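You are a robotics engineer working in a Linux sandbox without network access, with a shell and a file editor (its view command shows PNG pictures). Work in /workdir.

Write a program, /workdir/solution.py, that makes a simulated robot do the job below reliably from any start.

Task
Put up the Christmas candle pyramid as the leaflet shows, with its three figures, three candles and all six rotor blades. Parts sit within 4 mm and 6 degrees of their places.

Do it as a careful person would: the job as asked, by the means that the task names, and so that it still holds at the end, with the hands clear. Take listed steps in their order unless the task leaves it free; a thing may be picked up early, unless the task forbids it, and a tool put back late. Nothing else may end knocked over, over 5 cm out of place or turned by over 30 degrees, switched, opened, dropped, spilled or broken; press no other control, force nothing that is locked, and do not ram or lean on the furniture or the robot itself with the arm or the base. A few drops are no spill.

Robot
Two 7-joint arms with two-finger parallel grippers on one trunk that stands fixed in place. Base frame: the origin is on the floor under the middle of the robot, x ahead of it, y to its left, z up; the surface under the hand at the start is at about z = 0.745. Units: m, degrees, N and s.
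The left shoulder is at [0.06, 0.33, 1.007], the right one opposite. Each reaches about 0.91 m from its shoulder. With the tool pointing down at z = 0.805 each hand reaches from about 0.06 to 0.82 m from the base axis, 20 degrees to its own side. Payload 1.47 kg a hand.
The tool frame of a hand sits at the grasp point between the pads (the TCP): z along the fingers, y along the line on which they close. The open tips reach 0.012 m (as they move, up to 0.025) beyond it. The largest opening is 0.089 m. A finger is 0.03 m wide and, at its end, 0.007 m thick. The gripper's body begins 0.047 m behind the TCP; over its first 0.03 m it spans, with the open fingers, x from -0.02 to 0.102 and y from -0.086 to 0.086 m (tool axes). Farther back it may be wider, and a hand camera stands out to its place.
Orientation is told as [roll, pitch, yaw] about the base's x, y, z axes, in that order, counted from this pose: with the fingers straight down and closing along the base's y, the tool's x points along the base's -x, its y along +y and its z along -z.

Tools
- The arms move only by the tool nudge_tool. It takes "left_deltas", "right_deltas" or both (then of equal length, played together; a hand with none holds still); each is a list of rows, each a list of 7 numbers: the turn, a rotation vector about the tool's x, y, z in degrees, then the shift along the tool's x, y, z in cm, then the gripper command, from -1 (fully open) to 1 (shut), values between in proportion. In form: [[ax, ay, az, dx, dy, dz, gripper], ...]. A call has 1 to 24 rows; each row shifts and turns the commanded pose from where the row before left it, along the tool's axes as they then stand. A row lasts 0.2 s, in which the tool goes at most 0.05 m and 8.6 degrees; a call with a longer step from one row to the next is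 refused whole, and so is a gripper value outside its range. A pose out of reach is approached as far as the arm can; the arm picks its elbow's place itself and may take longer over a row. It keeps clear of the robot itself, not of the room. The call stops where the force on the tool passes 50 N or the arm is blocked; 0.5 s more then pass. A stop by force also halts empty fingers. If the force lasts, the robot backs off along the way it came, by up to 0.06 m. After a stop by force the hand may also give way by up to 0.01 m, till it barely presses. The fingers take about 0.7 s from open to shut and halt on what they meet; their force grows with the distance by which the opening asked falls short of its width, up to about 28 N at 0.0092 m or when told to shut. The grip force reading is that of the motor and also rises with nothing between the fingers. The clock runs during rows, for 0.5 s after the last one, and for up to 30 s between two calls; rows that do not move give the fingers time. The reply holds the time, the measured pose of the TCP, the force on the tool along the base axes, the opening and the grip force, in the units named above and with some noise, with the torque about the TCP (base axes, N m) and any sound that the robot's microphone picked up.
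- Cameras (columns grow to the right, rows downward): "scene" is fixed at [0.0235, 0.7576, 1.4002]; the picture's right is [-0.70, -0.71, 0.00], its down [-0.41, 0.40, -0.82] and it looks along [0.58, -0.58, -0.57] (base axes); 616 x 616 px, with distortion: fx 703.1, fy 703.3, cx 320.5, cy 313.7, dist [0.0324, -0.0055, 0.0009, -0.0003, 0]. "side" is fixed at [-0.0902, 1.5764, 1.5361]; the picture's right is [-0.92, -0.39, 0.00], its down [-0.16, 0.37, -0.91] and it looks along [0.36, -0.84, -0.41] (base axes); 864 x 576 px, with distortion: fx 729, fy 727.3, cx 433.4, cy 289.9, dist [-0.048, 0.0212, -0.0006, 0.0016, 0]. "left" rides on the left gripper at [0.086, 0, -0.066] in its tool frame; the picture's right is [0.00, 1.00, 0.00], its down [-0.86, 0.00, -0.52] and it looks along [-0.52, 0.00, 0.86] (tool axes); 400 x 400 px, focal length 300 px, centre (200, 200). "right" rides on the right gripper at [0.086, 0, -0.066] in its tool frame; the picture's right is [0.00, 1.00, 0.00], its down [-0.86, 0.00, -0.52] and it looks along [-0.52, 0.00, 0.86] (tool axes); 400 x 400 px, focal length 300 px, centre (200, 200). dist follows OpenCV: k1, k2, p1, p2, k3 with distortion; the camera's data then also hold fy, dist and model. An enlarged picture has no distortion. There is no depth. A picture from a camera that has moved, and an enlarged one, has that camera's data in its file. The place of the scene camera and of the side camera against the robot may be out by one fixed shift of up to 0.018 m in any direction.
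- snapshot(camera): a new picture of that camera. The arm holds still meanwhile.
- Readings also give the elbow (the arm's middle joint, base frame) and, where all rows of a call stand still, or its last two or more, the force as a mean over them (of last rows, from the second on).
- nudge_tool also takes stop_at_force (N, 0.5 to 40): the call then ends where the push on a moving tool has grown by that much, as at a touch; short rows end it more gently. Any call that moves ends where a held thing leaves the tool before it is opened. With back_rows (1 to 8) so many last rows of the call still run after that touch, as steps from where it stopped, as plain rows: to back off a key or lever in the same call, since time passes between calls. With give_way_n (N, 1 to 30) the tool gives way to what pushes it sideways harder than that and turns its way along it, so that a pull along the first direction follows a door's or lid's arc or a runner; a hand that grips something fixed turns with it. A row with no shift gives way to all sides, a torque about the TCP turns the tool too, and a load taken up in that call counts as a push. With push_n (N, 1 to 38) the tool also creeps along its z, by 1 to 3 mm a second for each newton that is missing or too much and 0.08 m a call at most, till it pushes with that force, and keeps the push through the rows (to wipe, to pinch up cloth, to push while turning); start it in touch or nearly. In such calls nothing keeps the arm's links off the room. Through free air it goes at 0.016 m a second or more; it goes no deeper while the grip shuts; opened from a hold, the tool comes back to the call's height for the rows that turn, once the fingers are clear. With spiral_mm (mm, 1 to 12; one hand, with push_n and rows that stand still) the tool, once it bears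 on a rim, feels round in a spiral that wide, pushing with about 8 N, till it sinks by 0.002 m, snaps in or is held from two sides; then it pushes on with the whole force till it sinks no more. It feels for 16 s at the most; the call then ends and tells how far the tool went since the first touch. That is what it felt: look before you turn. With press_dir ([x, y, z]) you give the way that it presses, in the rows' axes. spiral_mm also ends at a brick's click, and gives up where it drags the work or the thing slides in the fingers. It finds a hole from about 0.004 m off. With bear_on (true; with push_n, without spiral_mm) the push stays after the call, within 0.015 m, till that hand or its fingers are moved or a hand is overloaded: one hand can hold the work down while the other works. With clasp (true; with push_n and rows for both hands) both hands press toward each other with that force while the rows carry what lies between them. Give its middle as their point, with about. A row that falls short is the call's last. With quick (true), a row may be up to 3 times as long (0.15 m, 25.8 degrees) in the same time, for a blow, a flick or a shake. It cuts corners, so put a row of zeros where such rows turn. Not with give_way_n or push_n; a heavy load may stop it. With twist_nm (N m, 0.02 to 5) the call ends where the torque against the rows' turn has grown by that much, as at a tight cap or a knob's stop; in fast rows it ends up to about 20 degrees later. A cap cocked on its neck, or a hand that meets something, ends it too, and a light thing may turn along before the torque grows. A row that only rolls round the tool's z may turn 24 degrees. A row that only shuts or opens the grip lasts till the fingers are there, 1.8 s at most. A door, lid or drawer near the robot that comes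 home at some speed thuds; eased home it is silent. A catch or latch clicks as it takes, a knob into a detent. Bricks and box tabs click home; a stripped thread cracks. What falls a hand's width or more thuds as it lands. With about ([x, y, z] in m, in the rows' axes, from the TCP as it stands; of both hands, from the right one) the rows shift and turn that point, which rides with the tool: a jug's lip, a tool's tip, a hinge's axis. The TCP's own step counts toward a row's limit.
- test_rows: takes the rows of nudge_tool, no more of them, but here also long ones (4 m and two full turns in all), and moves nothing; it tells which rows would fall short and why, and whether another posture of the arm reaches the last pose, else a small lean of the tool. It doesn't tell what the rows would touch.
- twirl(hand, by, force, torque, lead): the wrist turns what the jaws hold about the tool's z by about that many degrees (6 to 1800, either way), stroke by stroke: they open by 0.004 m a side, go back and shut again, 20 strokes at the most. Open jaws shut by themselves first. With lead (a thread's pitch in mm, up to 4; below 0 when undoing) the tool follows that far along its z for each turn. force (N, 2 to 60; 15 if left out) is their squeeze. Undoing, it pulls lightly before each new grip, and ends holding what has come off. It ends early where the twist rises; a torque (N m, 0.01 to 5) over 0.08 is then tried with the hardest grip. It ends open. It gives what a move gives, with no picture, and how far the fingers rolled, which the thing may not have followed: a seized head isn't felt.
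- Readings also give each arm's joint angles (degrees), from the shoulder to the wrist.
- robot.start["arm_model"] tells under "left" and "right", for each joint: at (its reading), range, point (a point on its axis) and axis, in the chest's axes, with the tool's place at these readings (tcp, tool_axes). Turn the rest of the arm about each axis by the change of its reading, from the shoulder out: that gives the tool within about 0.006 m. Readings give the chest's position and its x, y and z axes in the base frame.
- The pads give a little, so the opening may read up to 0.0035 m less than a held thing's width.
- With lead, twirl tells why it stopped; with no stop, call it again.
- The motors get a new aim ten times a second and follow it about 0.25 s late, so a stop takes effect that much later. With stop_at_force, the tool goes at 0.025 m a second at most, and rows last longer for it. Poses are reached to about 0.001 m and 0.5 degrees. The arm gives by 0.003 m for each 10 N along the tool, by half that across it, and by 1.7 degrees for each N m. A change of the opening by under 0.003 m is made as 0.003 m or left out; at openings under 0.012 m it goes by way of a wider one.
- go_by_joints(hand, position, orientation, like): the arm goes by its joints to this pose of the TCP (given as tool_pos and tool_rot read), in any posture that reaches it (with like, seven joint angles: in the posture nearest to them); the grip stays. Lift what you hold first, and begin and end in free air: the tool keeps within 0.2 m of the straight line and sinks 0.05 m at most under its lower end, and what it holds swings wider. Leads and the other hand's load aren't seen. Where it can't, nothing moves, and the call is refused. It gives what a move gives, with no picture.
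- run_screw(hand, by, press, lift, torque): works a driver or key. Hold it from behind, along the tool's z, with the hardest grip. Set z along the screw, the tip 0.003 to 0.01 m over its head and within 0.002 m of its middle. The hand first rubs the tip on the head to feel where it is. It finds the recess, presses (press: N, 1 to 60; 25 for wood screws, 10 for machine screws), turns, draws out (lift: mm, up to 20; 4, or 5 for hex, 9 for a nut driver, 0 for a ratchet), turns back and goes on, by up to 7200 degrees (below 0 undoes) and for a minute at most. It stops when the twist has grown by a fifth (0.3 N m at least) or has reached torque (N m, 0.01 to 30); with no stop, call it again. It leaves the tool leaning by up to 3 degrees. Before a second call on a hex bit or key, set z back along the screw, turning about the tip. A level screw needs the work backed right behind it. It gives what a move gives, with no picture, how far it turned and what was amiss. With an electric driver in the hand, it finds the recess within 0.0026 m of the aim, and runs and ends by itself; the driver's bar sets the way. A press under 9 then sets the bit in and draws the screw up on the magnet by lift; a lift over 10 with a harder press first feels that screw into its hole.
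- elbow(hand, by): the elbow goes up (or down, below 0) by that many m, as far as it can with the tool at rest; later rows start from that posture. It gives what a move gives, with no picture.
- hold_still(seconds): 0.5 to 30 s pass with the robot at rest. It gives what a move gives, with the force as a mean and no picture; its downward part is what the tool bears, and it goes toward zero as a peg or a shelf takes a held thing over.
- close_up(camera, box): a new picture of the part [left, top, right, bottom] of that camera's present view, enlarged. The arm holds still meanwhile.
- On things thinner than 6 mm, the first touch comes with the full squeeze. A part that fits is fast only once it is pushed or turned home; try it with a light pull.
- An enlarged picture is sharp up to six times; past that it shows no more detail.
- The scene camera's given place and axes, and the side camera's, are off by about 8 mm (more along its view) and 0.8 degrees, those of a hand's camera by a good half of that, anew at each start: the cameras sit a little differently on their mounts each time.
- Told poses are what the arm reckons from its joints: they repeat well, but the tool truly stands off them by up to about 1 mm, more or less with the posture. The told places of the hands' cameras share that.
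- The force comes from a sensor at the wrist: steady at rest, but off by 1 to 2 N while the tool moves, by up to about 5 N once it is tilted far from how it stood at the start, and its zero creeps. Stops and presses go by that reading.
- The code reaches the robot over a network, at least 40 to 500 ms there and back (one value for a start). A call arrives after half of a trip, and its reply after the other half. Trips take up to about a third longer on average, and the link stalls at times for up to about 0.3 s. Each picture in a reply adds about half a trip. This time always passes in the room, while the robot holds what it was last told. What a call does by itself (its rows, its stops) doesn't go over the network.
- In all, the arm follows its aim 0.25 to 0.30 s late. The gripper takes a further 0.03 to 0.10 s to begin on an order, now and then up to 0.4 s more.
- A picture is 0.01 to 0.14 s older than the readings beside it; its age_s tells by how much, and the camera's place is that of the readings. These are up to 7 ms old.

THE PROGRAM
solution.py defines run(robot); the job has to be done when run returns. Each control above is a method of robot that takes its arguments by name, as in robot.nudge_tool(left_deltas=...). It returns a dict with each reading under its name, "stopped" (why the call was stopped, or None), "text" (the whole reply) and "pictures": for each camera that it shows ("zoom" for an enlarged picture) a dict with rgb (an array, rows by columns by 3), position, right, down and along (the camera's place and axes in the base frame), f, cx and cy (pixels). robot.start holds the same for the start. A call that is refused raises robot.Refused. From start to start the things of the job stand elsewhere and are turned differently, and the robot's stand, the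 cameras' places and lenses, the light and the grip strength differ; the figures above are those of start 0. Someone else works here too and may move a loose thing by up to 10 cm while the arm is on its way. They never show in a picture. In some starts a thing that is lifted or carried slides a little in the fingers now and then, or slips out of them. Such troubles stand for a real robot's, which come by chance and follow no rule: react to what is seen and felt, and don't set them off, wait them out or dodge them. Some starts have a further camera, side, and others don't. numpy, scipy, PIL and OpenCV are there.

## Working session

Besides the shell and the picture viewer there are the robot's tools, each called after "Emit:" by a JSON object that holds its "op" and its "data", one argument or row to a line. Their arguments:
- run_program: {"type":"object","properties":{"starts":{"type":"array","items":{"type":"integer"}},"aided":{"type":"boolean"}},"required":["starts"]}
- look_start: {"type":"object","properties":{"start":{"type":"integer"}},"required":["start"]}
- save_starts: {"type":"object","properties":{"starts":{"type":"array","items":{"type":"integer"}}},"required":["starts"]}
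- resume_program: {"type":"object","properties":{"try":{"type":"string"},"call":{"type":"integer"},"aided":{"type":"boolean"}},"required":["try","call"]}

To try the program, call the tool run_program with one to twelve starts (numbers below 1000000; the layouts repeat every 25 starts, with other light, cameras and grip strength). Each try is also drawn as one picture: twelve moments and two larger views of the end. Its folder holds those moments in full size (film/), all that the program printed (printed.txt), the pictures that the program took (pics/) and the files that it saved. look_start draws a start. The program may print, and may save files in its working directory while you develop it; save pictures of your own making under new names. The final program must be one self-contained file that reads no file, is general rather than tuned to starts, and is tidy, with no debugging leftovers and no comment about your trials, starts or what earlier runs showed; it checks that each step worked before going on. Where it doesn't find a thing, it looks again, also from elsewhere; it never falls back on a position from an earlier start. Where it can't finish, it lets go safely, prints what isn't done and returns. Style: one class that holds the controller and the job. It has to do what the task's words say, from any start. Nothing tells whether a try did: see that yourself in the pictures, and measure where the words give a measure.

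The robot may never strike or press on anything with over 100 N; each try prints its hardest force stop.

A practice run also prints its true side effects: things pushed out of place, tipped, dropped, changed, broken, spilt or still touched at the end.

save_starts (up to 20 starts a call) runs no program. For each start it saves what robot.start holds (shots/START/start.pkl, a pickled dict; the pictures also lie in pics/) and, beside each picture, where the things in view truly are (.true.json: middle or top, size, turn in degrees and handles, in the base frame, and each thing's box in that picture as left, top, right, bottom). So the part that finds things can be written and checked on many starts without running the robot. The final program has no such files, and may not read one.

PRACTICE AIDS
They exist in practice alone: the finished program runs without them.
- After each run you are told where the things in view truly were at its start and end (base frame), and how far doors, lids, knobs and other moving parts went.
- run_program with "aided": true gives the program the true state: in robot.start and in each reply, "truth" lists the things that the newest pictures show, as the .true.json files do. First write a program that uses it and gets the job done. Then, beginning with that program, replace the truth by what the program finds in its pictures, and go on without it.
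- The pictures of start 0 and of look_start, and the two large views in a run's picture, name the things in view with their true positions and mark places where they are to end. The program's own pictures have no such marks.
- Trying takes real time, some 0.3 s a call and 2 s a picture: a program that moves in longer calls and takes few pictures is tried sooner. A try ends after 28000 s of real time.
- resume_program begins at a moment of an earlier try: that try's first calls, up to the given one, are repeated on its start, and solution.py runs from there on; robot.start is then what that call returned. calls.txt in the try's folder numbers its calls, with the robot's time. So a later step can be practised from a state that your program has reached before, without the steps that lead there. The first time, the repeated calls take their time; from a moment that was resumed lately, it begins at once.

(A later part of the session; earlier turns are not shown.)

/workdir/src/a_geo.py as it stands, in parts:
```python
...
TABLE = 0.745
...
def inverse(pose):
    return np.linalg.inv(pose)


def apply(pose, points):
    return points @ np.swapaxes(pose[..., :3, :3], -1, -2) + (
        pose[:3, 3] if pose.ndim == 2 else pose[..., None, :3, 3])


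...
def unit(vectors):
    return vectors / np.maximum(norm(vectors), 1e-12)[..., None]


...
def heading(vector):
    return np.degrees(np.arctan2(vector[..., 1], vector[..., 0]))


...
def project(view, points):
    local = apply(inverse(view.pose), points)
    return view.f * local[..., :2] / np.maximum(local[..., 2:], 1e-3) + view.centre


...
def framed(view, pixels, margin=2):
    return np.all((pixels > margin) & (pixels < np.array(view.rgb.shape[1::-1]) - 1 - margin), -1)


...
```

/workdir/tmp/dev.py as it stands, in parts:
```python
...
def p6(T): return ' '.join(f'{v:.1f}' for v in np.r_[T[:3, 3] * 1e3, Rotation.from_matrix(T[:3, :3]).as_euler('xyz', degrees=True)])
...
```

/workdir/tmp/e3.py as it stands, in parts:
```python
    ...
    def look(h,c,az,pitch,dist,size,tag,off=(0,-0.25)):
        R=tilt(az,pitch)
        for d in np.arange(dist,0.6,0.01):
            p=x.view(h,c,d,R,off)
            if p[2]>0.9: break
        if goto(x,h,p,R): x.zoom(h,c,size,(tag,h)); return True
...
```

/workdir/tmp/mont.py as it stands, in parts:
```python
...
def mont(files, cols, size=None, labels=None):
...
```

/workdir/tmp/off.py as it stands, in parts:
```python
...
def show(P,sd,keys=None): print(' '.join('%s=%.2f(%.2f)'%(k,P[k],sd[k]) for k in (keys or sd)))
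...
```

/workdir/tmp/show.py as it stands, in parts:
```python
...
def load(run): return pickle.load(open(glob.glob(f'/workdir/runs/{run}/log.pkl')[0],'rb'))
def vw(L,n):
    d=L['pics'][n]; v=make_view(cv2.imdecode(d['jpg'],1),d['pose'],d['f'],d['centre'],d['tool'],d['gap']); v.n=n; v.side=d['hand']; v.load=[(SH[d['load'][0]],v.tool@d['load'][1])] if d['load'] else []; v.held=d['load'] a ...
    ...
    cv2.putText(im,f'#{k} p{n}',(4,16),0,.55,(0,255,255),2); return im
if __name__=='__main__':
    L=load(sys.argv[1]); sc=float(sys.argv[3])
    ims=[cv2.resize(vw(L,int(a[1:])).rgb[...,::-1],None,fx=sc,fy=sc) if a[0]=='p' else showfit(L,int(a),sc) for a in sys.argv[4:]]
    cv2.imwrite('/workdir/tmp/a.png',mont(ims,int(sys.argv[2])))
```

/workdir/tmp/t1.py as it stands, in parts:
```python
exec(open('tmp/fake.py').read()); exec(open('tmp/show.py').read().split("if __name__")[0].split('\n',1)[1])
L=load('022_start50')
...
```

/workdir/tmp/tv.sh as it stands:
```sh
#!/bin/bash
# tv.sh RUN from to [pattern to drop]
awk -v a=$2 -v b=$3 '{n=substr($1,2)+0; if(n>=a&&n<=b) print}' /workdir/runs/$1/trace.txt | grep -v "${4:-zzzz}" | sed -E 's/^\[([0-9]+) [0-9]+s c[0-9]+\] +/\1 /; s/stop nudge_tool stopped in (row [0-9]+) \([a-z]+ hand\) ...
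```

Emit:
{"op": "run_program", "data": {
  "starts": [52,61,70,64],
  "aided": true
}}

```text
start 52: the program ran to its end; ended at 1559 s after 767 calls; force stops 0; side effects: none; picture: runs/023_start52/film.png
truly, at the start (base frame, m): pyramid plinth middle [0.688, 0.055, 0.76], turned -90.0 degrees; turntable middle [0.603, 0.249, 0.768], turned -98.0 degrees; wooden snowman middle [0.465, -0.036, 0.756], turned 6.0 degrees; wooden fir middle [0.414, -0.261, 0.756], turned -100.0 degrees; wooden fir middle [0.525, -0.406, 0.756], turned 35.0 degrees; slim red candle middle [0.496, -0.122, 0.778], turned -90.0 degrees; turned pillar middle [0.716, 0.397, 0.815], turned -98.0 degrees; slim red candle middle [0.528, -0.185, 0.778], turned 170.0 degrees; turned pillar middle [0.708, 0.338, 0.815], turned -98.0 degrees; slim red candle middle [0.496, -0.287, 0.778], turned -90.0 degrees; turned pillar middle [0.7, 0.278, 0.815], turned -98.0 degrees; pyramid shaft middle [0.692, 0.219, 0.812], turned -98.0 degrees; three-armed yoke middle [0.566, 0.375, 0.755], turned -98.0 degrees; rotor hub middle [0.507, 0.254, 0.774], turned -98.0 degrees; rotor blade middle [0.728, -0.175, 0.754], turned -158.0 degrees; rotor blade middle [0.783, -0.293, 0.752], turned -140.0 degrees
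truly, at the end (base frame, m): pyramid plinth middle [0.689, 0.055, 0.76], turned -90.0 degrees; turntable middle [0.689, 0.055, 0.78], turned -66.0 degrees; wooden snowman middle [0.66, 0.042, 0.795], turned -112.0 degrees; wooden fir middle [0.692, 0.087, 0.796], turned 65.0 degrees; wooden fir middle [0.715, 0.036, 0.796], turned -98.0 degrees; slim red candle middle [0.727, -0.011, 0.79], turned 165.0 degrees; turned pillar middle [0.656, 0.113, 0.814], turned -105.0 degrees; slim red candle middle [0.727, 0.122, 0.79], turned 93.0 degrees; turned pillar middle [0.655, -0.002, 0.814], turned -120.0 degrees; slim red candle middle [0.612, 0.055, 0.79], turned -156.0 degrees; turned pillar middle [0.755, 0.055, 0.813], turned -105.0 degrees; pyramid shaft middle [0.689, 0.055, 0.838], turned -60.0 degrees; three-armed yoke middle [0.705, 0.055, 0.87], turned -90.0 degrees; rotor hub middle [0.69, 0.055, 0.912], turned -153.0 degrees; rotor blade middle [0.687, -0.009, 0.903], turned -93.0 degrees; rotor blade middle [0.634, 0.025, 0.904], turned -153.0 degrees
The pyramid is up.

start 61: the program ran to its end; ended at 1086 s after 655 calls; force stops 0; side effects: none; picture: runs/023_start61/film.png
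truly, at the start (base frame, m): pyramid plinth middle [0.619, 0.162, 0.76], turned 169.0 degrees; turntable middle [0.608, 0.353, 0.768], turned -90.0 degrees; wooden snowman middle [0.496, -0.063, 0.781], turned -90.0 degrees; wooden fir middle [0.455, -0.114, 0.775], turned -158.0 degrees; wooden fir middle [0.412, -0.273, 0.756], turned 72.0 degrees; slim red candle middle [0.715, -0.264, 0.772], turned -121.0 degrees; turned pillar middle [0.7, 0.515, 0.815], turned -90.0 degrees; slim red candle middle [0.529, -0.143, 0.778], turned 136.0 degrees; turned pillar middle [0.7, 0.455, 0.815], turned -90.0 degrees; slim red candle middle [0.455, -0.051, 0.772], turned -152.0 degrees; turned pillar middle [0.7, 0.395, 0.815], turned -90.0 degrees; pyramid shaft middle [0.7, 0.335, 0.812], turned -90.0 degrees; three-armed yoke middle [0.555, 0.473, 0.755], turned -90.0 degrees; rotor hub middle [0.512, 0.345, 0.774], turned -90.0 degrees; rotor blade middle [0.724, -0.015, 0.763], turned 135.0 degrees; rotor blade middle [0.698, -0.185, 0.767], turned -90.0 degrees
truly, at the end (base frame, m): pyramid plinth middle [0.619, 0.162, 0.76], turned 169.0 degrees; turntable middle [0.619, 0.162, 0.78], turned -85.0 degrees; wooden snowman middle [0.633, 0.191, 0.795], turned -39.0 degrees; wooden fir middle [0.638, 0.136, 0.796], turned 145.0 degrees; wooden fir middle [0.412, -0.273, 0.756], turned 72.0 degrees; slim red candle middle [0.715, -0.264, 0.772], turned -121.0 degrees; turned pillar middle [0.7, 0.515, 0.815], turned -90.0 degrees; slim red candle middle [0.529, -0.143, 0.778], turned 136.0 degrees; turned pillar middle [0.7, 0.455, 0.815], turned -90.0 degrees; slim red candle middle [0.455, -0.051, 0.772], turned -152.0 degrees; turned pillar middle [0.7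, 0.395, 0.815], turned -90.0 degrees; pyramid shaft middle [0.7, 0.335, 0.812], turned -90.0 degrees; three-armed yoke middle [0.555, 0.473, 0.755], turned -90.0 degrees; rotor hub middle [0.512, 0.345, 0.774], turned -90.0 degrees; rotor blade middle [0.724, -0.015, 0.763], turned 135.0 degrees; rotor blade middle [0.698, -0.185, 0.767], turned -90.0 degrees
Not done: 1 x fir, 3 x candle, 3 x pillar, 1 x shaft, 1 x yoke, 1 x hub, 6 x blade

start 70: the program ran to its end; ended at 2937 s after 1537 calls; force stops 0; side effects: none; picture: runs/023_start70/film.png
truly, at the start (base frame, m): pyramid plinth middle [0.607, 0.101, 0.76], turned -84.0 degrees; turntable middle [0.611, 0.302, 0.768], turned -88.0 degrees; wooden snowman middle [0.578, -0.035, 0.774], turned -20.0 degrees; wooden fir middle [0.496, -0.196, 0.782], turned -90.0 degrees; wooden fir middle [0.496, -0.278, 0.782], turned -90.0 degrees; slim red candle middle [0.523, -0.091, 0.778], turned 36.0 degrees; turned pillar middle [0.696, 0.468, 0.815], turned -88.0 degrees; slim red candle middle [0.496, -0.155, 0.778], turned -90.0 degrees; turned pillar middle [0.699, 0.408, 0.815], turned -88.0 degrees; slim red candle middle [0.496, -0.237, 0.778], turned -90.0 degrees; turned pillar middle [0.701, 0.348, 0.815], turned -88.0 degrees; pyramid shaft middle [0.703, 0.288, 0.812], turned -88.0 degrees; three-armed yoke middle [0.553, 0.42, 0.755], turned -88.0 degrees; rotor hub middle [0.515, 0.291, 0.774], turned -88.0 degrees; rotor blade middle [0.698, -0.113, 0.767], turned -90.0 degrees; rotor blade middle [0.761, -0.048, 0.752], turned 90.0 degrees
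truly, at the end (base frame, m): pyramid plinth middle [0.607, 0.101, 0.76], turned -84.0 degrees; turntable middle [0.608, 0.1, 0.78], turned -80.0 degrees; wooden snowman middle [0.576, 0.094, 0.795], turned 39.0 degrees; wooden fir middle [0.619, 0.131, 0.796], turned -125.0 degrees; wooden fir middle [0.629, 0.076, 0.796], turned -62.0 degrees; slim red candle middle [0.639, 0.171, 0.79], turned 19.0 degrees; turned pillar middle [0.58, 0.04, 0.814], turned -84.0 degrees; slim red candle middle [0.53, 0.093, 0.79], turned -84.0 degrees; turned pillar middle [0.673, 0.107, 0.814], turned -100.0 degrees; slim red candle middle [0.652, 0.038, 0.79], turned -84.0 degrees; turned pillar middle [0.569, 0.154, 0.814], turned -69.0 degrees; pyramid shaft middle [0.608, 0.1, 0.838], turned -150.0 degrees; three-armed yoke middle [0.624, 0.102, 0.87], turned -84.0 degrees; rotor hub middle [0.609, 0.101, 0.912], turned -138.0 degrees; rotor blade middle [0.561, 0.058, 0.904], turned -138.0 degrees; rotor blade middle [0.548, 0.121, 0.904], turned 162.0 degrees
The pyramid is up.

start 64: the program ran to its end; ended at 1568 s after 986 calls; force stops 0; side effects: none; picture: runs/023_start64/film.png
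truly, at the start (base frame, m): pyramid plinth middle [0.556, 0.062, 0.76], turned -6.0 degrees; turntable middle [0.621, 0.254, 0.768], turned -89.0 degrees; wooden snowman middle [0.496, -0.163, 0.781], turned -90.0 degrees; wooden fir middle [0.43, -0.228, 0.756], turned 90.0 degrees; wooden fir middle [0.496, -0.328, 0.782], turned -90.0 degrees; slim red candle middle [0.456, -0.108, 0.772], turned -126.0 degrees; turned pillar middle [0.711, 0.417, 0.815], turned -89.0 degrees; slim red candle middle [0.673, -0.183, 0.778], turned 75.0 degrees; turned pillar middle [0.712, 0.358, 0.815], turned -89.0 degrees; slim red candle middle [0.602, -0.363, 0.772], turned 143.0 degrees; turned pillar middle [0.713, 0.298, 0.815], turned -89.0 degrees; pyramid shaft middle [0.714, 0.238, 0.812], turned -89.0 degrees; three-armed yoke middle [0.566, 0.373, 0.755], turned -89.0 degrees; rotor hub middle [0.525, 0.245, 0.774], turned -89.0 degrees; rotor blade middle [0.742, -0.161, 0.76], turned 113.0 degrees; rotor blade middle [0.698, -0.285, 0.767], turned -90.0 degrees
truly, at the end (base frame, m): pyramid plinth middle [0.556, 0.062, 0.76], turned -6.0 degrees; turntable middle [0.556, 0.062, 0.78], turned -95.0 degrees; wooden snowman middle [0.569, 0.033, 0.795], turned -109.0 degrees; wooden fir middle [0.574, 0.088, 0.796], turned 74.0 degrees; wooden fir middle [0.524, 0.064, 0.796], turned 157.0 degrees; slim red candle middle [0.627, 0.093, 0.79], turned -129.0 degrees; turned pillar middle [0.608, 0.023, 0.814], turned -95.0 degrees; slim red candle middle [0.494, 0.107, 0.79], turned -18.0 degrees; turned pillar middle [0.562, 0.128, 0.814], turned -96.0 degrees; slim red candle middle [0.549, -0.015, 0.79], turned 146.0 degrees; turned pillar middle [0.494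, 0.035, 0.814], turned -66.0 degrees; pyramid shaft middle [0.554, 0.063, 0.839], turned -106.0 degrees; three-armed yoke middle [0.566, 0.053, 0.87], turned -126.0 degrees; rotor hub middle [0.549, 0.065, 0.913], turned -126.0 degrees; rotor blade middle [0.883, -0.177, 0.752], turned -180.0 degrees; rotor blade middle [0.588, 0.116, 0.905], turned 54.0 degrees
Setback: the candle did not go in.
Setback: the pillar did not go in.
Setback: the blade slipped out of the fingers.
Setback: the blade is not where it was.
Setback: the blade is not where it was.
Setback: the blade is not where it was.
Setback: the blade is not where it was.
Setback: the blade can't be set in with this grip.
Setback: the blade can't be set in with this grip.
Setback: no grip suits the blade.
Not done: 1 x blade
dev stop
```

```bash
cd /workdir; for s in 52 61; do echo == $s; tail -1 runs/023_start$s/trace.txt | cut -c1-60; W=150 tmp/tv.sh 023_start$s 30 2000 'touch\|stop nudge\|detect\|appraise\|lifted\|letgo\|fit#\|ENTER\| insert\|VERIFIED.*True' | head -70; done
```

```text
== 52
[766 1540s c235] end
85 racks [('blade', 0.32, 632, -239, 766, 3), ('blade', 0.29, 566, -239, 766, 3), ('blade', 0.29, 632, -117, 765, 3), ('blade', 0.26, 566, -117, 765, 
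85 TAKE turntable 603.6 248.6 749.9 0.4 -0.1 -67.2 left cost 0.8 w22 az-111 lean15 
113 pecks [[0.2, 0.6, -0.7], [0.1, 0.6, -0.7]]
116 TAKE fir 496.6 -397.9 759.6 -104.6 66.8 -119.9 right cost 4.2 w24 az164 lean21 camlow 
144 pecks [[0.3, 0.1, -1.0], [0.7, -0.0, -1.1]]
147 TAKE fir 443.8 -264.6 758.1 96.3 43.1 -91.4 left cost 4.1 w24 az-6 lean65 
164 REFUSED go_by_joints it found no way there; nothing moved {'position': [0.402, -0.259, 0.895], 'orientation': [-1.114, 65.954, 172.536], 'like': [
174 SLID?
184 MEASURED 2 0.8 0.0 -4.6 -1.1 -1.2 1.1
193 pecks [[0.5, 0.6, -1.1], [0.6, 0.4, -1.2]]
196 TAKE snowman 465.8 -65.0 757.7 109.2 75.6 -159.6 right cost 2.6 w20 az-88 lean35 camlow 
224 SLID?
235 pecks [[0.2, 0.4, 6.1], [1.3, -0.5, 6.6], [-1.2, -0.3, 0.8], [-1.2, -0.2, 0.7]]
238 TAKE candle 496.2 -287.9 752.5 -0.6 -0.7 -0.1 right cost 0.8 w14 az119 lean14 
267 pecks [[0.1, -0.3, 0.3], [0.1, -0.3, 0.3]]
270 TAKE candle 495.7 -123.3 751.9 -1.1 0.3 0.1 right cost 0.8 w14 az139 lean14 
296 pecks [[0.5, -0.3, -0.3], [-0.0, 0.4, -0.4]]
299 TAKE candle 528.0 -185.4 751.5 0.0 -0.2 -59.3 right cost 0.9 w14 az121 lean30 
326 pecks [[0.2, -0.1, 0.0], [-0.3, -0.0, -0.0]]
329 TAKE pillar 716.8 397.9 750.8 -0.0 -0.4 -7.6 left cost 1.0 w14 az7 lean15 
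358 pecks [[0.0, 0.0, -2.1], [0.3, 0.1, -2.1]]
361 TAKE pillar 708.5 338.0 751.4 -0.2 -0.5 -7.6 left cost 0.7 w14 az6 lean15 
388 pecks [[-0.1, -0.4, -1.8], [0.4, -0.2, -1.9]]
391 TAKE pillar 700.5 278.7 751.6 -0.3 -0.6 -7.5 left cost 0.9 w14 az-9 lean16 
418 pecks [[-0.8, -0.4, -2.4], [-0.3, -0.3, -2.4]]
421 TAKE shaft 691.7 219.1 749.9 -0.2 0.3 -7.6 left cost 0.7 w10 az-8 lean15 
447 pecks [[0.3, 0.2, -0.5], [2.5, -0.1, -0.4]]
450 TAKE yoke 549.9 377.2 749.4 0.4 0.4 -7.8 left cost 2.1 w16 az-70 lean4 
475 pecks [[0.9, -0.0, -2.2], [2.3, -0.2, -2.2]]
478 TAKE hub 507.2 253.0 749.9 -0.5 0.5 82.7 left cost 0.9 w16 az96 lean14 
506 pecks [[0.3, -0.5, -0.6], [0.7, -0.4, -0.9]]
509 TAKE blade 769.5 -156.8 756.1 -33.0 4.4 -157.8 right cost 3.2 w9 az81 lean38 
536 pecks [[0.2, 0.2, 0.1], [-0.9, 0.1, -0.6]]
539 TAKE blade 816.6 -261.8 756.0 -35.0 7.7 -140.0 right cost 4.7 w9 az68 lean61 
568 pecks [[-0.6, -0.4, -0.2], [-0.5, -0.9, -1.3]]
571 TAKE blade 631.5 -239.3 766.2 -1.2 2.5 -90.0 right cost 3.1 w9 az-95 lean13 
599 pecks [[-0.2, -0.3, -0.8], [0.4, 0.4, -1.3]]
602 TAKE blade 565.7 -239.3 766.1 -0.4 2.6 -89.9 right cost 3.1 w9 az-91 lean32 
632 pecks [[1.3, -0.1, -1.2], [2.0, -1.2, -2.8]]
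635 SPIN -30 right cost 2.0 az24 lean30
649 spun 689.1 55.3 889.2 -0.1 -0.0 -34.3
649 TAKE blade 631.8 -117.3 765.3 -1.9 2.2 -90.0 right cost 3.8 w9 az92 lean47 
676 pecks [[-0.6, 0.5, -0.1], [-0.7, 0.8, -1.2]]
679 SPIN 60 right cost 2.5 az-9 lean30
698 spun 688.2 53.4 889.2 4.3 3.1 26.4
698 TAKE blade 566.0 -117.4 765.3 -0.8 2.0 -90.2 right cost 3.2 w9 az91 lean47 
719 SLID?
727 MEASURED 2 1.3 -0.4 -0.1 -1.4 1.2 -0.9
735 pecks [[0.6, 0.2, -1.5], [0.3, -1.1, -3.0]]
738 CHECK ASSEMBLY
752 CHECK ROTOR
763 rotor 691.0 55.0 888.7 0.4 -0.4 27.1 ['0.4 0.2 0.8 1.2 5.7 -0.4', '0.5 0.1 0.0 0.9 4.2 0.4', '0.4 0.4 1.0 -0.7 4.7 -0.0', '0.8 0.3 1.9 0.0 3.6 0.7
766 end
== 61
[655 1103s c274] end
87 racks [('blade', 0.19, 633, -139, 767, 2), ('blade', 0.19, 568, -18, 766, 3), ('blade', 0.18, 634, -18, 766, 3), ('shaft', 0.16, 701, 337, 750, 0),
132 SEARCH ['fir'] 0
185 racks []
238 racks []
238 TAKE turntable 609.2 354.1 749.8 -0.6 -1.1 179.7 left cost 0.8 w22 az-110 lean15 
263 pecks [[0.0, -0.1, -0.7], [0.0, -0.1, -0.7]]
266 TAKE snowman 497.5 -63.9 753.4 0.7 -0.3 -0.1 left cost 0.9 w20 az17 lean16 
294 pecks [[-0.1, -0.4, -0.7], [-0.0, -0.5, -0.7]]
297 TAKE fir 455.3 -114.8 746.4 3.1 -1.3 90.9 left cost 1.2 w24 az7 lean12 
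323 pecks [[0.3, -0.5, -1.4], [0.1, -0.6, -1.7]]
326 SEARCH ['fir'] 0
386 racks []
445 racks []
445 SEARCH ['fir'] 0
503 racks []
533 racks []
533 SEARCH ['fir'] 0
594 racks []
653 racks []
655 end
```

```bash
cd /workdir && W=190 tmp/tv.sh 023_start61 60 460 'touch\|stop nudge\|lifted\|letgo\|fit#\| insert\|VERIFIED.*True' | grep 'fir\|SEARCH' | head -60; cat > tmp/look.py <<'E'
exec(open('tmp/show.py').read().split("if __name__")[0])
# look.py RUN x y z half scale pics...: crops round a point from those pictures that show it
L=load(sys.argv[1]); P=np.array(list(map(float,sys.argv[2:5]))); half=float(sys.argv[5]); a,b=map(int,sys.argv[6:8]); ims=[]
for n in range(a,min(b,len(L['pics']))):
    v=vw(L,n); u=project(v,P); d=apply(inverse(v.pose),P)[2]
    if d>0.03 and framed(v,u,0):
        s=half*v.f/d; M=np.array([[120/s,0,120-u[0]*120/s],[0,120/s,120-u[1]*120/s]])
        im=cv2.warpAffine(v.rgb[...,::-1],M,(240,240),flags=cv2.INTER_CUBIC); cv2.putText(im,f'p{n} {v.side[0]} {u.round()}',(4,16),0,.5,(0,255,255),1); ims.append(im)
cv2.imwrite('tmp/a.png',mont(ims[:18],6)); print(len(ims))
E
OMP_NUM_THREADS=1 python3 tmp/look.py 023_start61 0.412 -0.273 0.756 0.07 8 70
```

```text
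87 detect fir [8, 22] [(0.11, 455, -115, 746, 3), (0.07, 911, -376, 765, 60), (0.06, 818, -446, 748, 64)]
87 ENTER [('fir', 0.11, 455, -115, 746, 3)] 
87 detect fir [8, 22] [(0.06, 909, -376, 768, 61), (0.06, 815, -445, 749, 62)]
87 detect fir [8, 22] [(0.07, 917, -382, 749, 59), (0.06, 818, -446, 747, 63)]
102 appraise [('fir', 0.02, 917, -383, 747, 57)]
102 detect fir [23, 24] [(0.02, 917, -383, 747, 57), (0.02, 908, -332, 765, 72)]
117 appraise [('fir', 0.01, 818, -446, 746, 62)]
117 detect fir [25, 26] [(0.02, 848, -407, 767, 76), (0.02, 790, -414, 743, 9)]
132 appraise [('fir', 0.0, 797, -398, 759, 59)]
132 detect fir [27, 28] [(0.03, 789, -415, 746, 7), (0.03, 848, -418, 783, 90)]
132 SEARCH ['fir'] 0
185 detect fir [29, 43] [(0.06, 788, -399, 760, 6), (0.06, 787, -393, 771, 6)]
185 detect fir [29, 43] [(0.06, 914, -383, 750, 64), (0.05, 791, -400, 752, 6)]
185 detect fir [29, 43] [(0.07, 905, -370, 773, 59), (0.06, 914, -381, 749, 59)]
196 appraise [('fir', 0.01, 901, -373, 771, 58)]
196 detect fir [44, 45] [(0.02, 918, -387, 749, 71), (0.02, 911, -338, 762, 61)]
211 appraise [('fir', 0.02, 915, -384, 747, 59)]
211 detect fir [46, 47] [(0.03, 917, -387, 745, 61), (0.02, 907, -331, 770, 74)]
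224 appraise [('fir', 0.01, 786, -395, 769, 5)]
224 detect fir [48, 49] [(0.03, 789, -447, 749, 69), (0.03, 812, -407, 751, 60)]
238 detect fir [50, 52] [(0.01, 376, 176, 781, 108), (0.01, 384, 179, 793, 106)]
238 detect fir [50, 52] [(0.01, 415, 110, 761, 71), (0.01, 418, 139, 772, 70)]
238 detect fir [50, 52] [(0.01, 377, 175, 797, 109), (0.01, 385, 179, 788, 107)]
238 detect fir [50, 52] [(0.01, 815, 220, 752, 5), (0.01, 811, 194, 751, 5)]
238 detect fir [50, 52] [(0.01, 793, 273, 775, 5), (0.01, 802, 222, 769, 7)]
238 detect fir [50, 52] [(0.01, 798, 259, 772, 0), (0.01, 813, 195, 749, 7)]
297 TAKE fir 455.3 -114.8 746.4 3.1 -1.3 90.9 left cost 1.2 w24 az7 lean12 
326 SEARCH ['fir'] 0
386 detect fir [74, 88] [(0.09, 788, -437, 746, 59), (0.06, 785, -427, 768, 62)]
386 detect fir [74, 88] [(0.07, 783, -424, 777, 68), (0.07, 789, -440, 747, 63)]
386 detect fir [74, 88] [(0.09, 788, -436, 747, 59), (0.07, 783, -426, 770, 66)]
401 appraise [('fir', 0.02, 783, -438, 747, 59)]
401 detect fir [89, 90] [(0.03, 807, -435, 751, 70), (0.03, 839, -441, 760, 75)]
416 appraise [('fir', 0.01, 781, -426, 767, 65)]
416 detect fir [91, 92] [(0.03, 838, -440, 761, 71), (0.03, 807, -435, 752, 71)]
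431 appraise [('fir', 0.02, 785, -442, 747, 70)]
431 detect fir [93, 94] [(0.03, 783, -421, 744, 5), (0.03, 775, -412, 747, 62)]
445 detect fir [95, 97] []
445 detect fir [95, 97] [(0.01, 647, 159, 776, 96), (0.01, 602, 132, 780, 67)]
445 detect fir [95, 97] [(0.01, 602, 138, 781, 68)]
445 detect fir [95, 97] [(0.01, 607, 131, 792, 77)]
445 detect fir [95, 97] [(0.01, 602, 132, 781, 68)]
445 detect fir [95, 97] [(0.01, 603, 134, 780, 68)]
445 SEARCH ['fir'] 0
6
```

View /workdir/tmp/a.png

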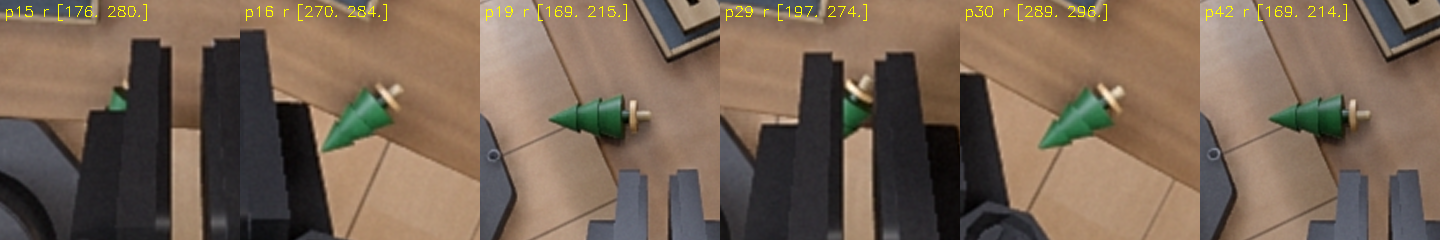

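```bash
cd /workdir && cat > tmp/t2.py <<'E'
exec(open('tmp/show.py').read().split("if __name__")[0])
L=load('023_start61'); B=L['state']['bench']; print(p6(B), np.array([.412,-.273])@unit(B[:2,3]))
for s in range(25):
    sc=pickle.load(open(f'shots/{s}/start.pkl','rb'))['pictures']['scene']; eye,sight=np.array(sc['position']),np.array(sc['along'])
    print(s,round(float(heading(eye + sight * (TABLE - eye[2]) / sight[2]))),end='; ')
E
OMP_NUM_THREADS=1 python3 tmp/t2.py; echo; for s in 70 64; do echo == $s; tail -1 runs/023_start$s/trace.txt | cut -c1-60; W=150 tmp/tv.sh 023_start$s 30 2000 'touch\|stop nudge\|detect\|appraise\|lifted\|letgo\|fit#\|ENTER\| insert\|VERIFIED.*True' | head -100; done
```

```text
[627.2  170.66 745.     0.     0.    15.22] 0.32586698844728
0 8; 1 -3; 2 -5; 3 8; 4 -3; 5 7; 6 5; 7 -5; 8 -11; 9 15; 10 5; 11 14; 12 3; 13 20; 14 6; 15 8; 16 2; 17 3; 18 6; 19 0; 20 5; 21 13; 22 4; 23 -36; 24 7; 
== 70
[1536 3212s c760] end
86 racks [('blade', 0.3, 699, -67, 767, 3), ('blade', 0.25, 633, -67, 766, 3), ('blade', 0.25, 566, -67, 765, 3), ('blade', 0.21, 567, -189, 766, 2), 
86 TAKE turntable 611.3 302.0 750.9 0.0 0.2 -177.7 left cost 0.8 w22 az-102 lean15 
103 SLID?
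113 MEASURED 2 1.4 -1.6 -0.2 -0.3 -0.8 0.4
121 pecks [[-0.5, -0.1, 0.1], [-0.5, -0.1, -0.0]]
124 TAKE fir 497.3 -195.8 751.7 0.3 -0.6 0.2 left cost 1.2 w24 az-72 lean15 
142 SLID?
152 MEASURED 2 -1.9 -1.8 -1.9 -0.6 0.5 -0.8
160 pecks [[0.3, 0.2, -3.3], [0.4, -0.0, -3.3]]
163 TAKE fir 497.5 -277.8 751.7 1.2 -0.8 0.1 left cost 1.4 w24 az-71 lean14 
182 SLID?
192 MEASURED 2 0.4 -0.7 -0.1 0.5 -2.5 -0.7
196 SLID?
201 pecks [[-0.3, 0.6, -1.6], [-0.2, 0.1, -1.8]]
204 TAKE snowman 578.6 -34.4 746.1 -0.6 -0.1 179.4 left cost 0.9 w20 az-60 lean14 
219 SLID?
227 MEASURED 2 -1.1 1.0 -1.1 -0.5 0.5 0.0
244 pecks [[0.5, 0.2, 5.4], [-0.5, 1.3, 6.7], [0.6, -1.0, -0.5], [0.7, -0.9, -0.5]]
247 TAKE candle 496.8 -237.2 751.9 -0.8 -0.1 0.1 left cost 0.8 w14 az-46 lean16 
274 pecks [[-0.2, 0.6, -0.4], [-0.1, 0.6, -0.4]]
277 TAKE candle 497.6 -156.9 752.0 -2.8 -0.8 0.1 left cost 0.8 w14 az-37 lean17 
292 REFUSED go_by_joints it found no way there; nothing moved {'position': [0.495, 0.109, 0.891], 'orientation': [0.122, 40.131, 155.922], 'like': [35
308 pecks [[-0.2, -0.2, 0.1], [-0.2, -0.2, 0.1]]
311 TAKE candle 523.6 -91.1 752.5 0.3 0.7 97.6 left cost 0.8 w14 az-40 lean15 
339 pecks [[0.6, 0.5, 0.2], [0.6, 0.2, 0.2]]
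342 TAKE pillar 699.2 407.6 752.3 -0.1 -0.3 2.1 left cost 0.7 w14 az2 lean15 
359 SLID?
367 MEASURED 2 -0.5 0.2 1.9 0.2 -0.1 0.2
375 pecks [[-0.9, -0.1, -1.5], [0.5, -0.2, -1.5]]
378 TAKE pillar 698.4 467.7 752.1 -0.1 -0.8 2.0 left cost 0.7 w14 az16 lean16 
405 pecks [[-0.2, -0.1, -1.9], [0.3, -0.4, -2.0]]
408 TAKE pillar 701.1 347.8 752.5 -0.1 0.1 2.0 left cost 0.7 w14 az2 lean15 
435 pecks [[0.2, -0.2, -1.6], [0.9, -0.7, -1.5]]
438 TAKE shaft 703.1 287.7 751.0 -0.1 0.1 2.2 left cost 0.7 w10 az2 lean15 
466 pecks [[0.8, -0.7, -0.6], [1.7, -0.9, -0.5]]
469 TAKE yoke 536.8 419.6 750.6 -0.1 0.9 -118.0 left cost 1.8 w16 az-49 lean4 
496 pecks [[-0.5, 0.2, -2.1], [-0.2, 0.3, -2.5]]
499 TAKE hub 515.2 290.6 750.6 -1.2 -0.5 153.0 left cost 0.9 w16 az-119 lean14 
524 pecks [[-0.9, -1.0, -0.3], [-2.3, -1.3, -0.5]]
527 TAKE blade 622.8 -285.2 762.3 -34.4 7.6 32.6 left cost 3.1 w9 az-42 lean34 
558 pecks [[-0.2, -1.1, -0.3], [0.1, -1.3, -1.7]]
561 TAKE blade 764.1 -93.0 757.7 -34.5 8.2 90.3 right cost 6.7 w13 az85 lean37 STOP 544.5 310.8 764.4 -32.0 10.0 45.0
576 PUTDOWN blade
584 TAKE blade 544.6 310.2 762.9 -32.0 9.7 44.7 left cost 2.9 w9 az-83 lean40 camlow 
604 SLID?
612 MEASURED 2 -3.1 -2.1 -1.5 -1.3 -0.1 0.0
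623 pecks [[0.6, 1.2, -1.6], [0.8, 1.6, -2.8]]
626 TAKE blade 698.6 -67.1 767.0 -2.1 2.6 -89.6 right cost 3.8 w9 az92 lean48 
646 SLID?
656 MEASURED 2 0.7 -0.0 -0.3 -2.7 -2.7 -1.4
660 SLID?
665 pecks [[-0.6, 1.0, -1.1], [-0.5, 2.2, -1.9]]
668 TAKE blade 632.5 -66.9 765.7 -2.2 2.4 -89.6 right cost 3.8 w9 az93 lean47 
687 SLID?
695 MEASURED 2 1.7 -0.1 2.9 0.4 -3.7 2.0
704 pecks [[0.1, 0.2, 0.8], [0.5, -1.5, -0.6]]
707 SPIN -60 left cost 2.6 az32 lean5
727 spun 609.0 100.3 889.0 -5.6 3.5 101.2
727 TAKE blade 566.5 -67.0 765.4 -2.2 2.2 -89.6 right cost 4.2 w9 az93 lean47 
750 SLID?
755 pecks [[0.7, -0.4, -1.0], [0.6, -0.3, -2.7]]
758 TAKE blade 567.1 -189.0 765.8 -0.5 2.4 -89.8 right cost 3.3 w9 az-91 lean33 
779 SLID?
787 MEASURED 2 1.3 -0.0 -1.5 -0.1 2.8 -0.5
799 pecks [[0.2, -0.3, -0.4], [1.5, -0.5, -0.6]]
802 CHECK ASSEMBLY
817 CHECK ROTOR
828 LOOK AGAIN blade
839 rotor 607.7 101.1 890.1 0.1 0.3 101.8 ['-0.0 0.5 -0.4 0.0 3.3 -0.6', '0.2 0.0 2.6 1.2 4.6 -0.1', '0.0 0.0 0.8 -0.4 3.7 0.2', '-0.0 0.0 2.1 -0.1 4.
839 TAKE blade 603.1 119.2 907.3 -4.0 5.4 101.5 left cost 2.7 w9 az-75 lean51 
844 CHECK ASSEMBLY
858 CHECK ROTOR
869 LOOK AGAIN blade
880 LOOK AGAIN blade
895 rotor 607.6 100.8 889.2 -0.2 0.5 101.7 ['-0.0 0.6 -0.7 -0.2 3.0 -0.5', '-0.0 -0.4 0.6 -0.2 3.1 0.5', '-0.2 0.2 2.6 -0.2 4.3 0.0', '0.2 -0.3 2.8 -0
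895 TAKE blade 603.1 119.6 907.8 -4.2 5.4 101.6 left cost 3.4 w9 az-74 lean51 
900 TAKE blade 610.6 82.7 907.7 0.5 5.7 -77.6 left cost 2.7 w9 az-77 lean29 
906 CHECK ASSEMBLY
920 CHECK ROTOR
931 LOOK AGAIN blade
942 rotor 608.4 101.0 889.9 0.2 1.0 101.8 ['0.1 0.6 -0.7 -0.8 2.9 -0.8', '0.2 -0.4 2.1 2.1 5.3 -0.2', '-0.4 -0.3 -0.2 0.1 2.7 0.5', '-0.6 -0.3 1.6 0.4
942 TAKE blade 602.8 119.3 908.5 -4.2 5.9 101.4 left cost 2.6 w9 az-75 lean51 
947 CHECK ASSEMBLY
961 CHECK ROTOR
972 LOOK AGAIN blade
983 rotor 608.4 101.4 890.1 0.5 0.5 101.6 ['0.4 0.6 -1.0 -1.0 2.9 -0.7', '0.4 -0.7 2.8 2.8 5.1 0.2', '-0.8 -0.6 -0.7 -0.3 2.2 0.8', '-0.7 -0.6 2.1 0.6
983 TAKE blade 603.0 119.2 907.6 -4.1 5.4 101.5 left cost 2.6 w9 az-75 lean51 
988 CHECK ASSEMBLY
1002 CHECK ROTOR
1013 LOOK AGAIN blade
1024 rotor 608.3 102.0 890.3 1.0 0.1 101.4 ['0.7 0.6 -0.9 -0.6 3.3 -0.4', '0.6 -0.9 3.0 3.1 4.7 0.5', '-1.1 -0.8 -1.0 -0.9 2.0 1.1', '-0.9 -0.9 1.9 0.
1024 TAKE blade 602.7 119.4 908.2 -4.1 5.5 101.5 left cost 2.6 w9 az-75 lean51 
1029 CHECK ASSEMBLY
1043 CHECK ROTOR
1054 LOOK AGAIN blade
1065 rotor 608.7 102.2 890.0 1.3 -0.4 101.1 ['1.1 0.6 -0.8 -0.4 3.8 0.0', '0.9 -1.2 3.2 3.6 4.2 0.7', '-1.4 -1.0 -1.2 -1.5 1.7 1.5', '-1.1 -1.2 2.2 -0
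1065 TAKE blade 602.7 119.4 908.8 -4.4 6.2 101.3 left cost 2.5 w9 az-75 lean51 
1070 CHECK ASSEMBLY
1084 CHECK ROTOR
1095 LOOK AGAIN blade
== 64
[986 1740s c343] end
86 racks [('blade', 0.27, 567, -239, 765, 2), ('blade', 0.27, 698, -239, 766, 3), ('blade', 0.26, 632, -239, 766, 3), ('blade', 0.25, 566, -117, 765, 
86 TAKE turntable 621.6 254.3 751.1 -0.2 0.3 60.8 left cost 0.8 w22 az91 lean15 
111 pecks [[-0.0, 0.3, 0.4], [0.0, 0.1, 0.3]]
114 TAKE fir 459.4 -235.9 757.8 121.3 80.3 -73.9 left cost 3.8 w24 az-15 lean65 
134 SLID?
142 MEASURED 2 0.8 0.4 -1.7 1.3 -2.9 -0.7
146 SLID?
150 pecks [[0.7, -0.8, -1.4], [-0.4, -0.2, -1.9]]
153 TAKE snowman 496.6 -162.8 751.8 0.2 -0.5 0.1 left cost 0.8 w20 az-43 lean15 
179 pecks [[-0.1, -0.0, -0.4], [0.5, -0.4, -0.7]]
182 TAKE fir 496.5 -328.0 751.4 0.4 0.3 0.1 left cost 1.6 w24 az-60 lean30 
200 SLID?
210 MEASURED 2 -1.4 -0.7 -0.2 0.1 -0.8 2.6
222 pecks [[-0.1, 0.4, 4.2], [0.9, -0.8, -1.7], [0.9, -0.4, -1.7]]
225 TAKE candle 673.4 -182.7 752.7 0.4 0.3 -125.8 left cost 1.0 w14 az-35 lean30 
247 SLID?
264 pecks [[-0.5, 0.5, 12.6], [-0.4, 1.3, 12.4], [-0.1, -2.2, 12.5], [-1.9, -0.4, 12.7], [1.1, -0.2, 12.5]]
264 SETBACK in place : the candle did not go in
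277 MEASURED 2 0.6 -0.2 1.3 0.0 -0.1 1.0
288 pecks [[0.0, 0.2, 0.8], [0.1, 0.1, 0.8]]
291 TAKE candle 456.6 -107.8 744.8 0.1 0.3 132.7 left cost 0.8 w14 az42 lean15 
327 pecks [[0.2, -0.1, 12.1], [-0.3, -1.4, 12.9], [0.1, 0.4, 0.3], [0.2, 0.4, 0.2]]
330 TAKE candle 602.9 -363.2 746.1 -0.8 0.2 65.6 right cost 1.1 w14 az93 lean14 
366 pecks [[-0.2, -0.3, 12.5], [1.4, 0.0, 12.6], [-1.7, -0.7, 12.6], [-1.3, 1.4, -0.1], [-1.2, 1.3, -0.1]]
369 TAKE pillar 711.9 417.9 750.9 0.0 -0.2 0.9 left cost 1.0 w14 az1 lean15 
397 pecks [[-0.5, -0.1, -2.4], [0.2, -0.1, -2.2]]
400 TAKE pillar 712.8 357.6 751.2 -0.1 -0.2 1.0 left cost 0.7 w14 az1 lean15 
438 pecks [[0.1, -0.4, 6.9], [2.0, -0.4, 9.0], [-1.9, -0.0, 6.6], [-0.6, 1.8, 8.8], [-0.0, -2.4, 9.0]]
438 SETBACK in place : the pillar did not go in
451 MEASURED 2 2.0 0.5 1.0 0.3 -0.6 0.1
460 pecks [[0.5, -0.1, -0.9], [1.2, -0.2, -1.0]]
463 TAKE pillar 712.9 297.5 751.4 -0.1 0.2 0.8 left cost 0.7 w14 az0 lean15 
485 SLID?
490 pecks [[-0.6, 0.2, -1.7], [-0.0, -0.1, -1.8]]
493 TAKE shaft 714.2 237.3 751.5 -0.1 -0.3 1.0 left cost 0.7 w10 az-14 lean15 
522 pecks [[-0.5, 0.0, -0.9], [0.1, -0.2, -0.9]]
525 TAKE yoke 549.7 373.1 751.1 -0.3 0.1 0.8 left cost 2.1 w16 az60 lean5 
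551 pecks [[0.4, -0.8, -1.2], [0.2, -0.7, -1.4]]
554 TAKE hub 525.6 244.9 751.1 -0.2 0.1 -148.3 left cost 0.9 w16 az-119 lean15 
583 pecks [[-0.7, 0.1, -0.3], [-1.2, 1.3, -0.7]]
586 TAKE blade 566.6 -239.0 764.9 -1.1 2.0 -90.0 right cost 2.9 w9 az94 lean17 
604 SLID?
614 MEASURED 2 -0.0 0.0 0.0 0.0 0.0 0.0
618 SLID?
622 pecks [[-0.0, 0.2, 0.7], [-0.1, 1.3, 0.1]]
625 TAKE blade 698.0 -238.9 766.0 -1.7 2.5 -89.7 right cost 2.2 w9 az103 lean8 
638 stop go_by_joints stopped (right hand): the held thing left the tool; the commanded pose [[0.2, 1.0, 1.2]]
638 SOUND ['heard: thud']
638 LOSE blade
638 SETBACK in check_load : the blade slipped out of the fingers
638 SEARCH ['blade'] 1
648 racks []
648 TAKE blade 632.1 -239.0 766.0 -2.1 2.5 -89.7 right cost 2.2 w9 az106 lean8 
654 LOSE blade
654 SETBACK in take : the blade is not where it was
654 SEARCH ['blade'] 1
664 racks []
664 TAKE blade 778.4 -277.9 763.7 10.8 2.4 -94.5 right cost 1.8 w9 az30 lean13 
685 SLID?
686 MEASURED 1 1.0 -1.2 -1.3 -5.3 -1.4 2.3
695 pecks [[0.1, -0.0, -2.2], [0.6, 0.0, -2.7]]
698 TAKE blade 565.9 -116.7 765.4 -1.8 2.7 -89.6 right cost 3.6 w9 az92 lean48 
707 LOSE blade
707 SETBACK in take : the blade is not where it was
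707 SEARCH ['blade'] 1
717 racks []
717 TAKE blade 631.9 -116.7 765.5 -1.9 2.8 -89.5 right cost 3.5 w9 az92 lean48 
724 LOSE blade
724 SETBACK in take : the blade is not where it was
724 SEARCH ['blade'] 1
734 racks []
734 TAKE blade 760.4 -201.8 756.2 -9.2 -0.6 113.1 right cost 3.2 w9 az-58 lean45 
739 LOSE blade
739 SETBACK in take : the blade is not where it was
739 SEARCH ['blade'] 1
753 racks []
783 TAKE blade 655.0 -147.6 761.3 3.1 1.3 -94.2 right cost 2.9 w9 az83 lean46 
816 pecks [[0.3, -0.4, -0.4], [0.2, -1.3, -1.9]]
819 TAKE blade 713.0 -275.3 758.8 -4.7 -1.2 -95.4 right cost 4.1 w9 az91 lean34 
849 pecks [[0.4, -0.8, -2.0], [0.1, -0.6, -2.2]]
852 TAKE blade 718.6 -151.8 763.7 -0.4 1.7 -93.9 right cost 3.8 w9 az87 lean37 
871 SLID?
879 MEASURED 2 1.8 2.4 -4.8 3.6 -12.4 1.7
879 SETBACK in place : the blade can't be set in with this grip
879 PUTDOWN blade
886 TAKE blade 718.7 -152.4 772.8 0.4 3.3 -93.5 right cost 4.8 w9 az86 lean38 
901 SLID?
909 MEASURED 2 3.1 2.0 -9.3 3.3 -10.7 1.9
909 SETBACK in place : the blade can't be set in with this grip
909 PUTDOWN blade
916 SPIN -30 right cost 2.5 az57 lean17
930 spun 553.9 62.7 889.1 3.1 7.4 174.4
930 TAKE blade 721.2 -152.8 770.5 -2.3 4.8 -95.7 right cost 5.0 w9 az86 lean50 
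947 SLID?
957 MEASURED 2 -0.6 2.6 2.6 3.7 4.8 0.0
968 pecks [[-0.2, 0.0, 6.9], [-0.5, 1.2, -2.8], [-0.2, 2.3, -5.1]]
971 LOOK AGAIN blade
983 SETBACK in fetch : no grip suits the blade
986 ENOUGH
986 end
```

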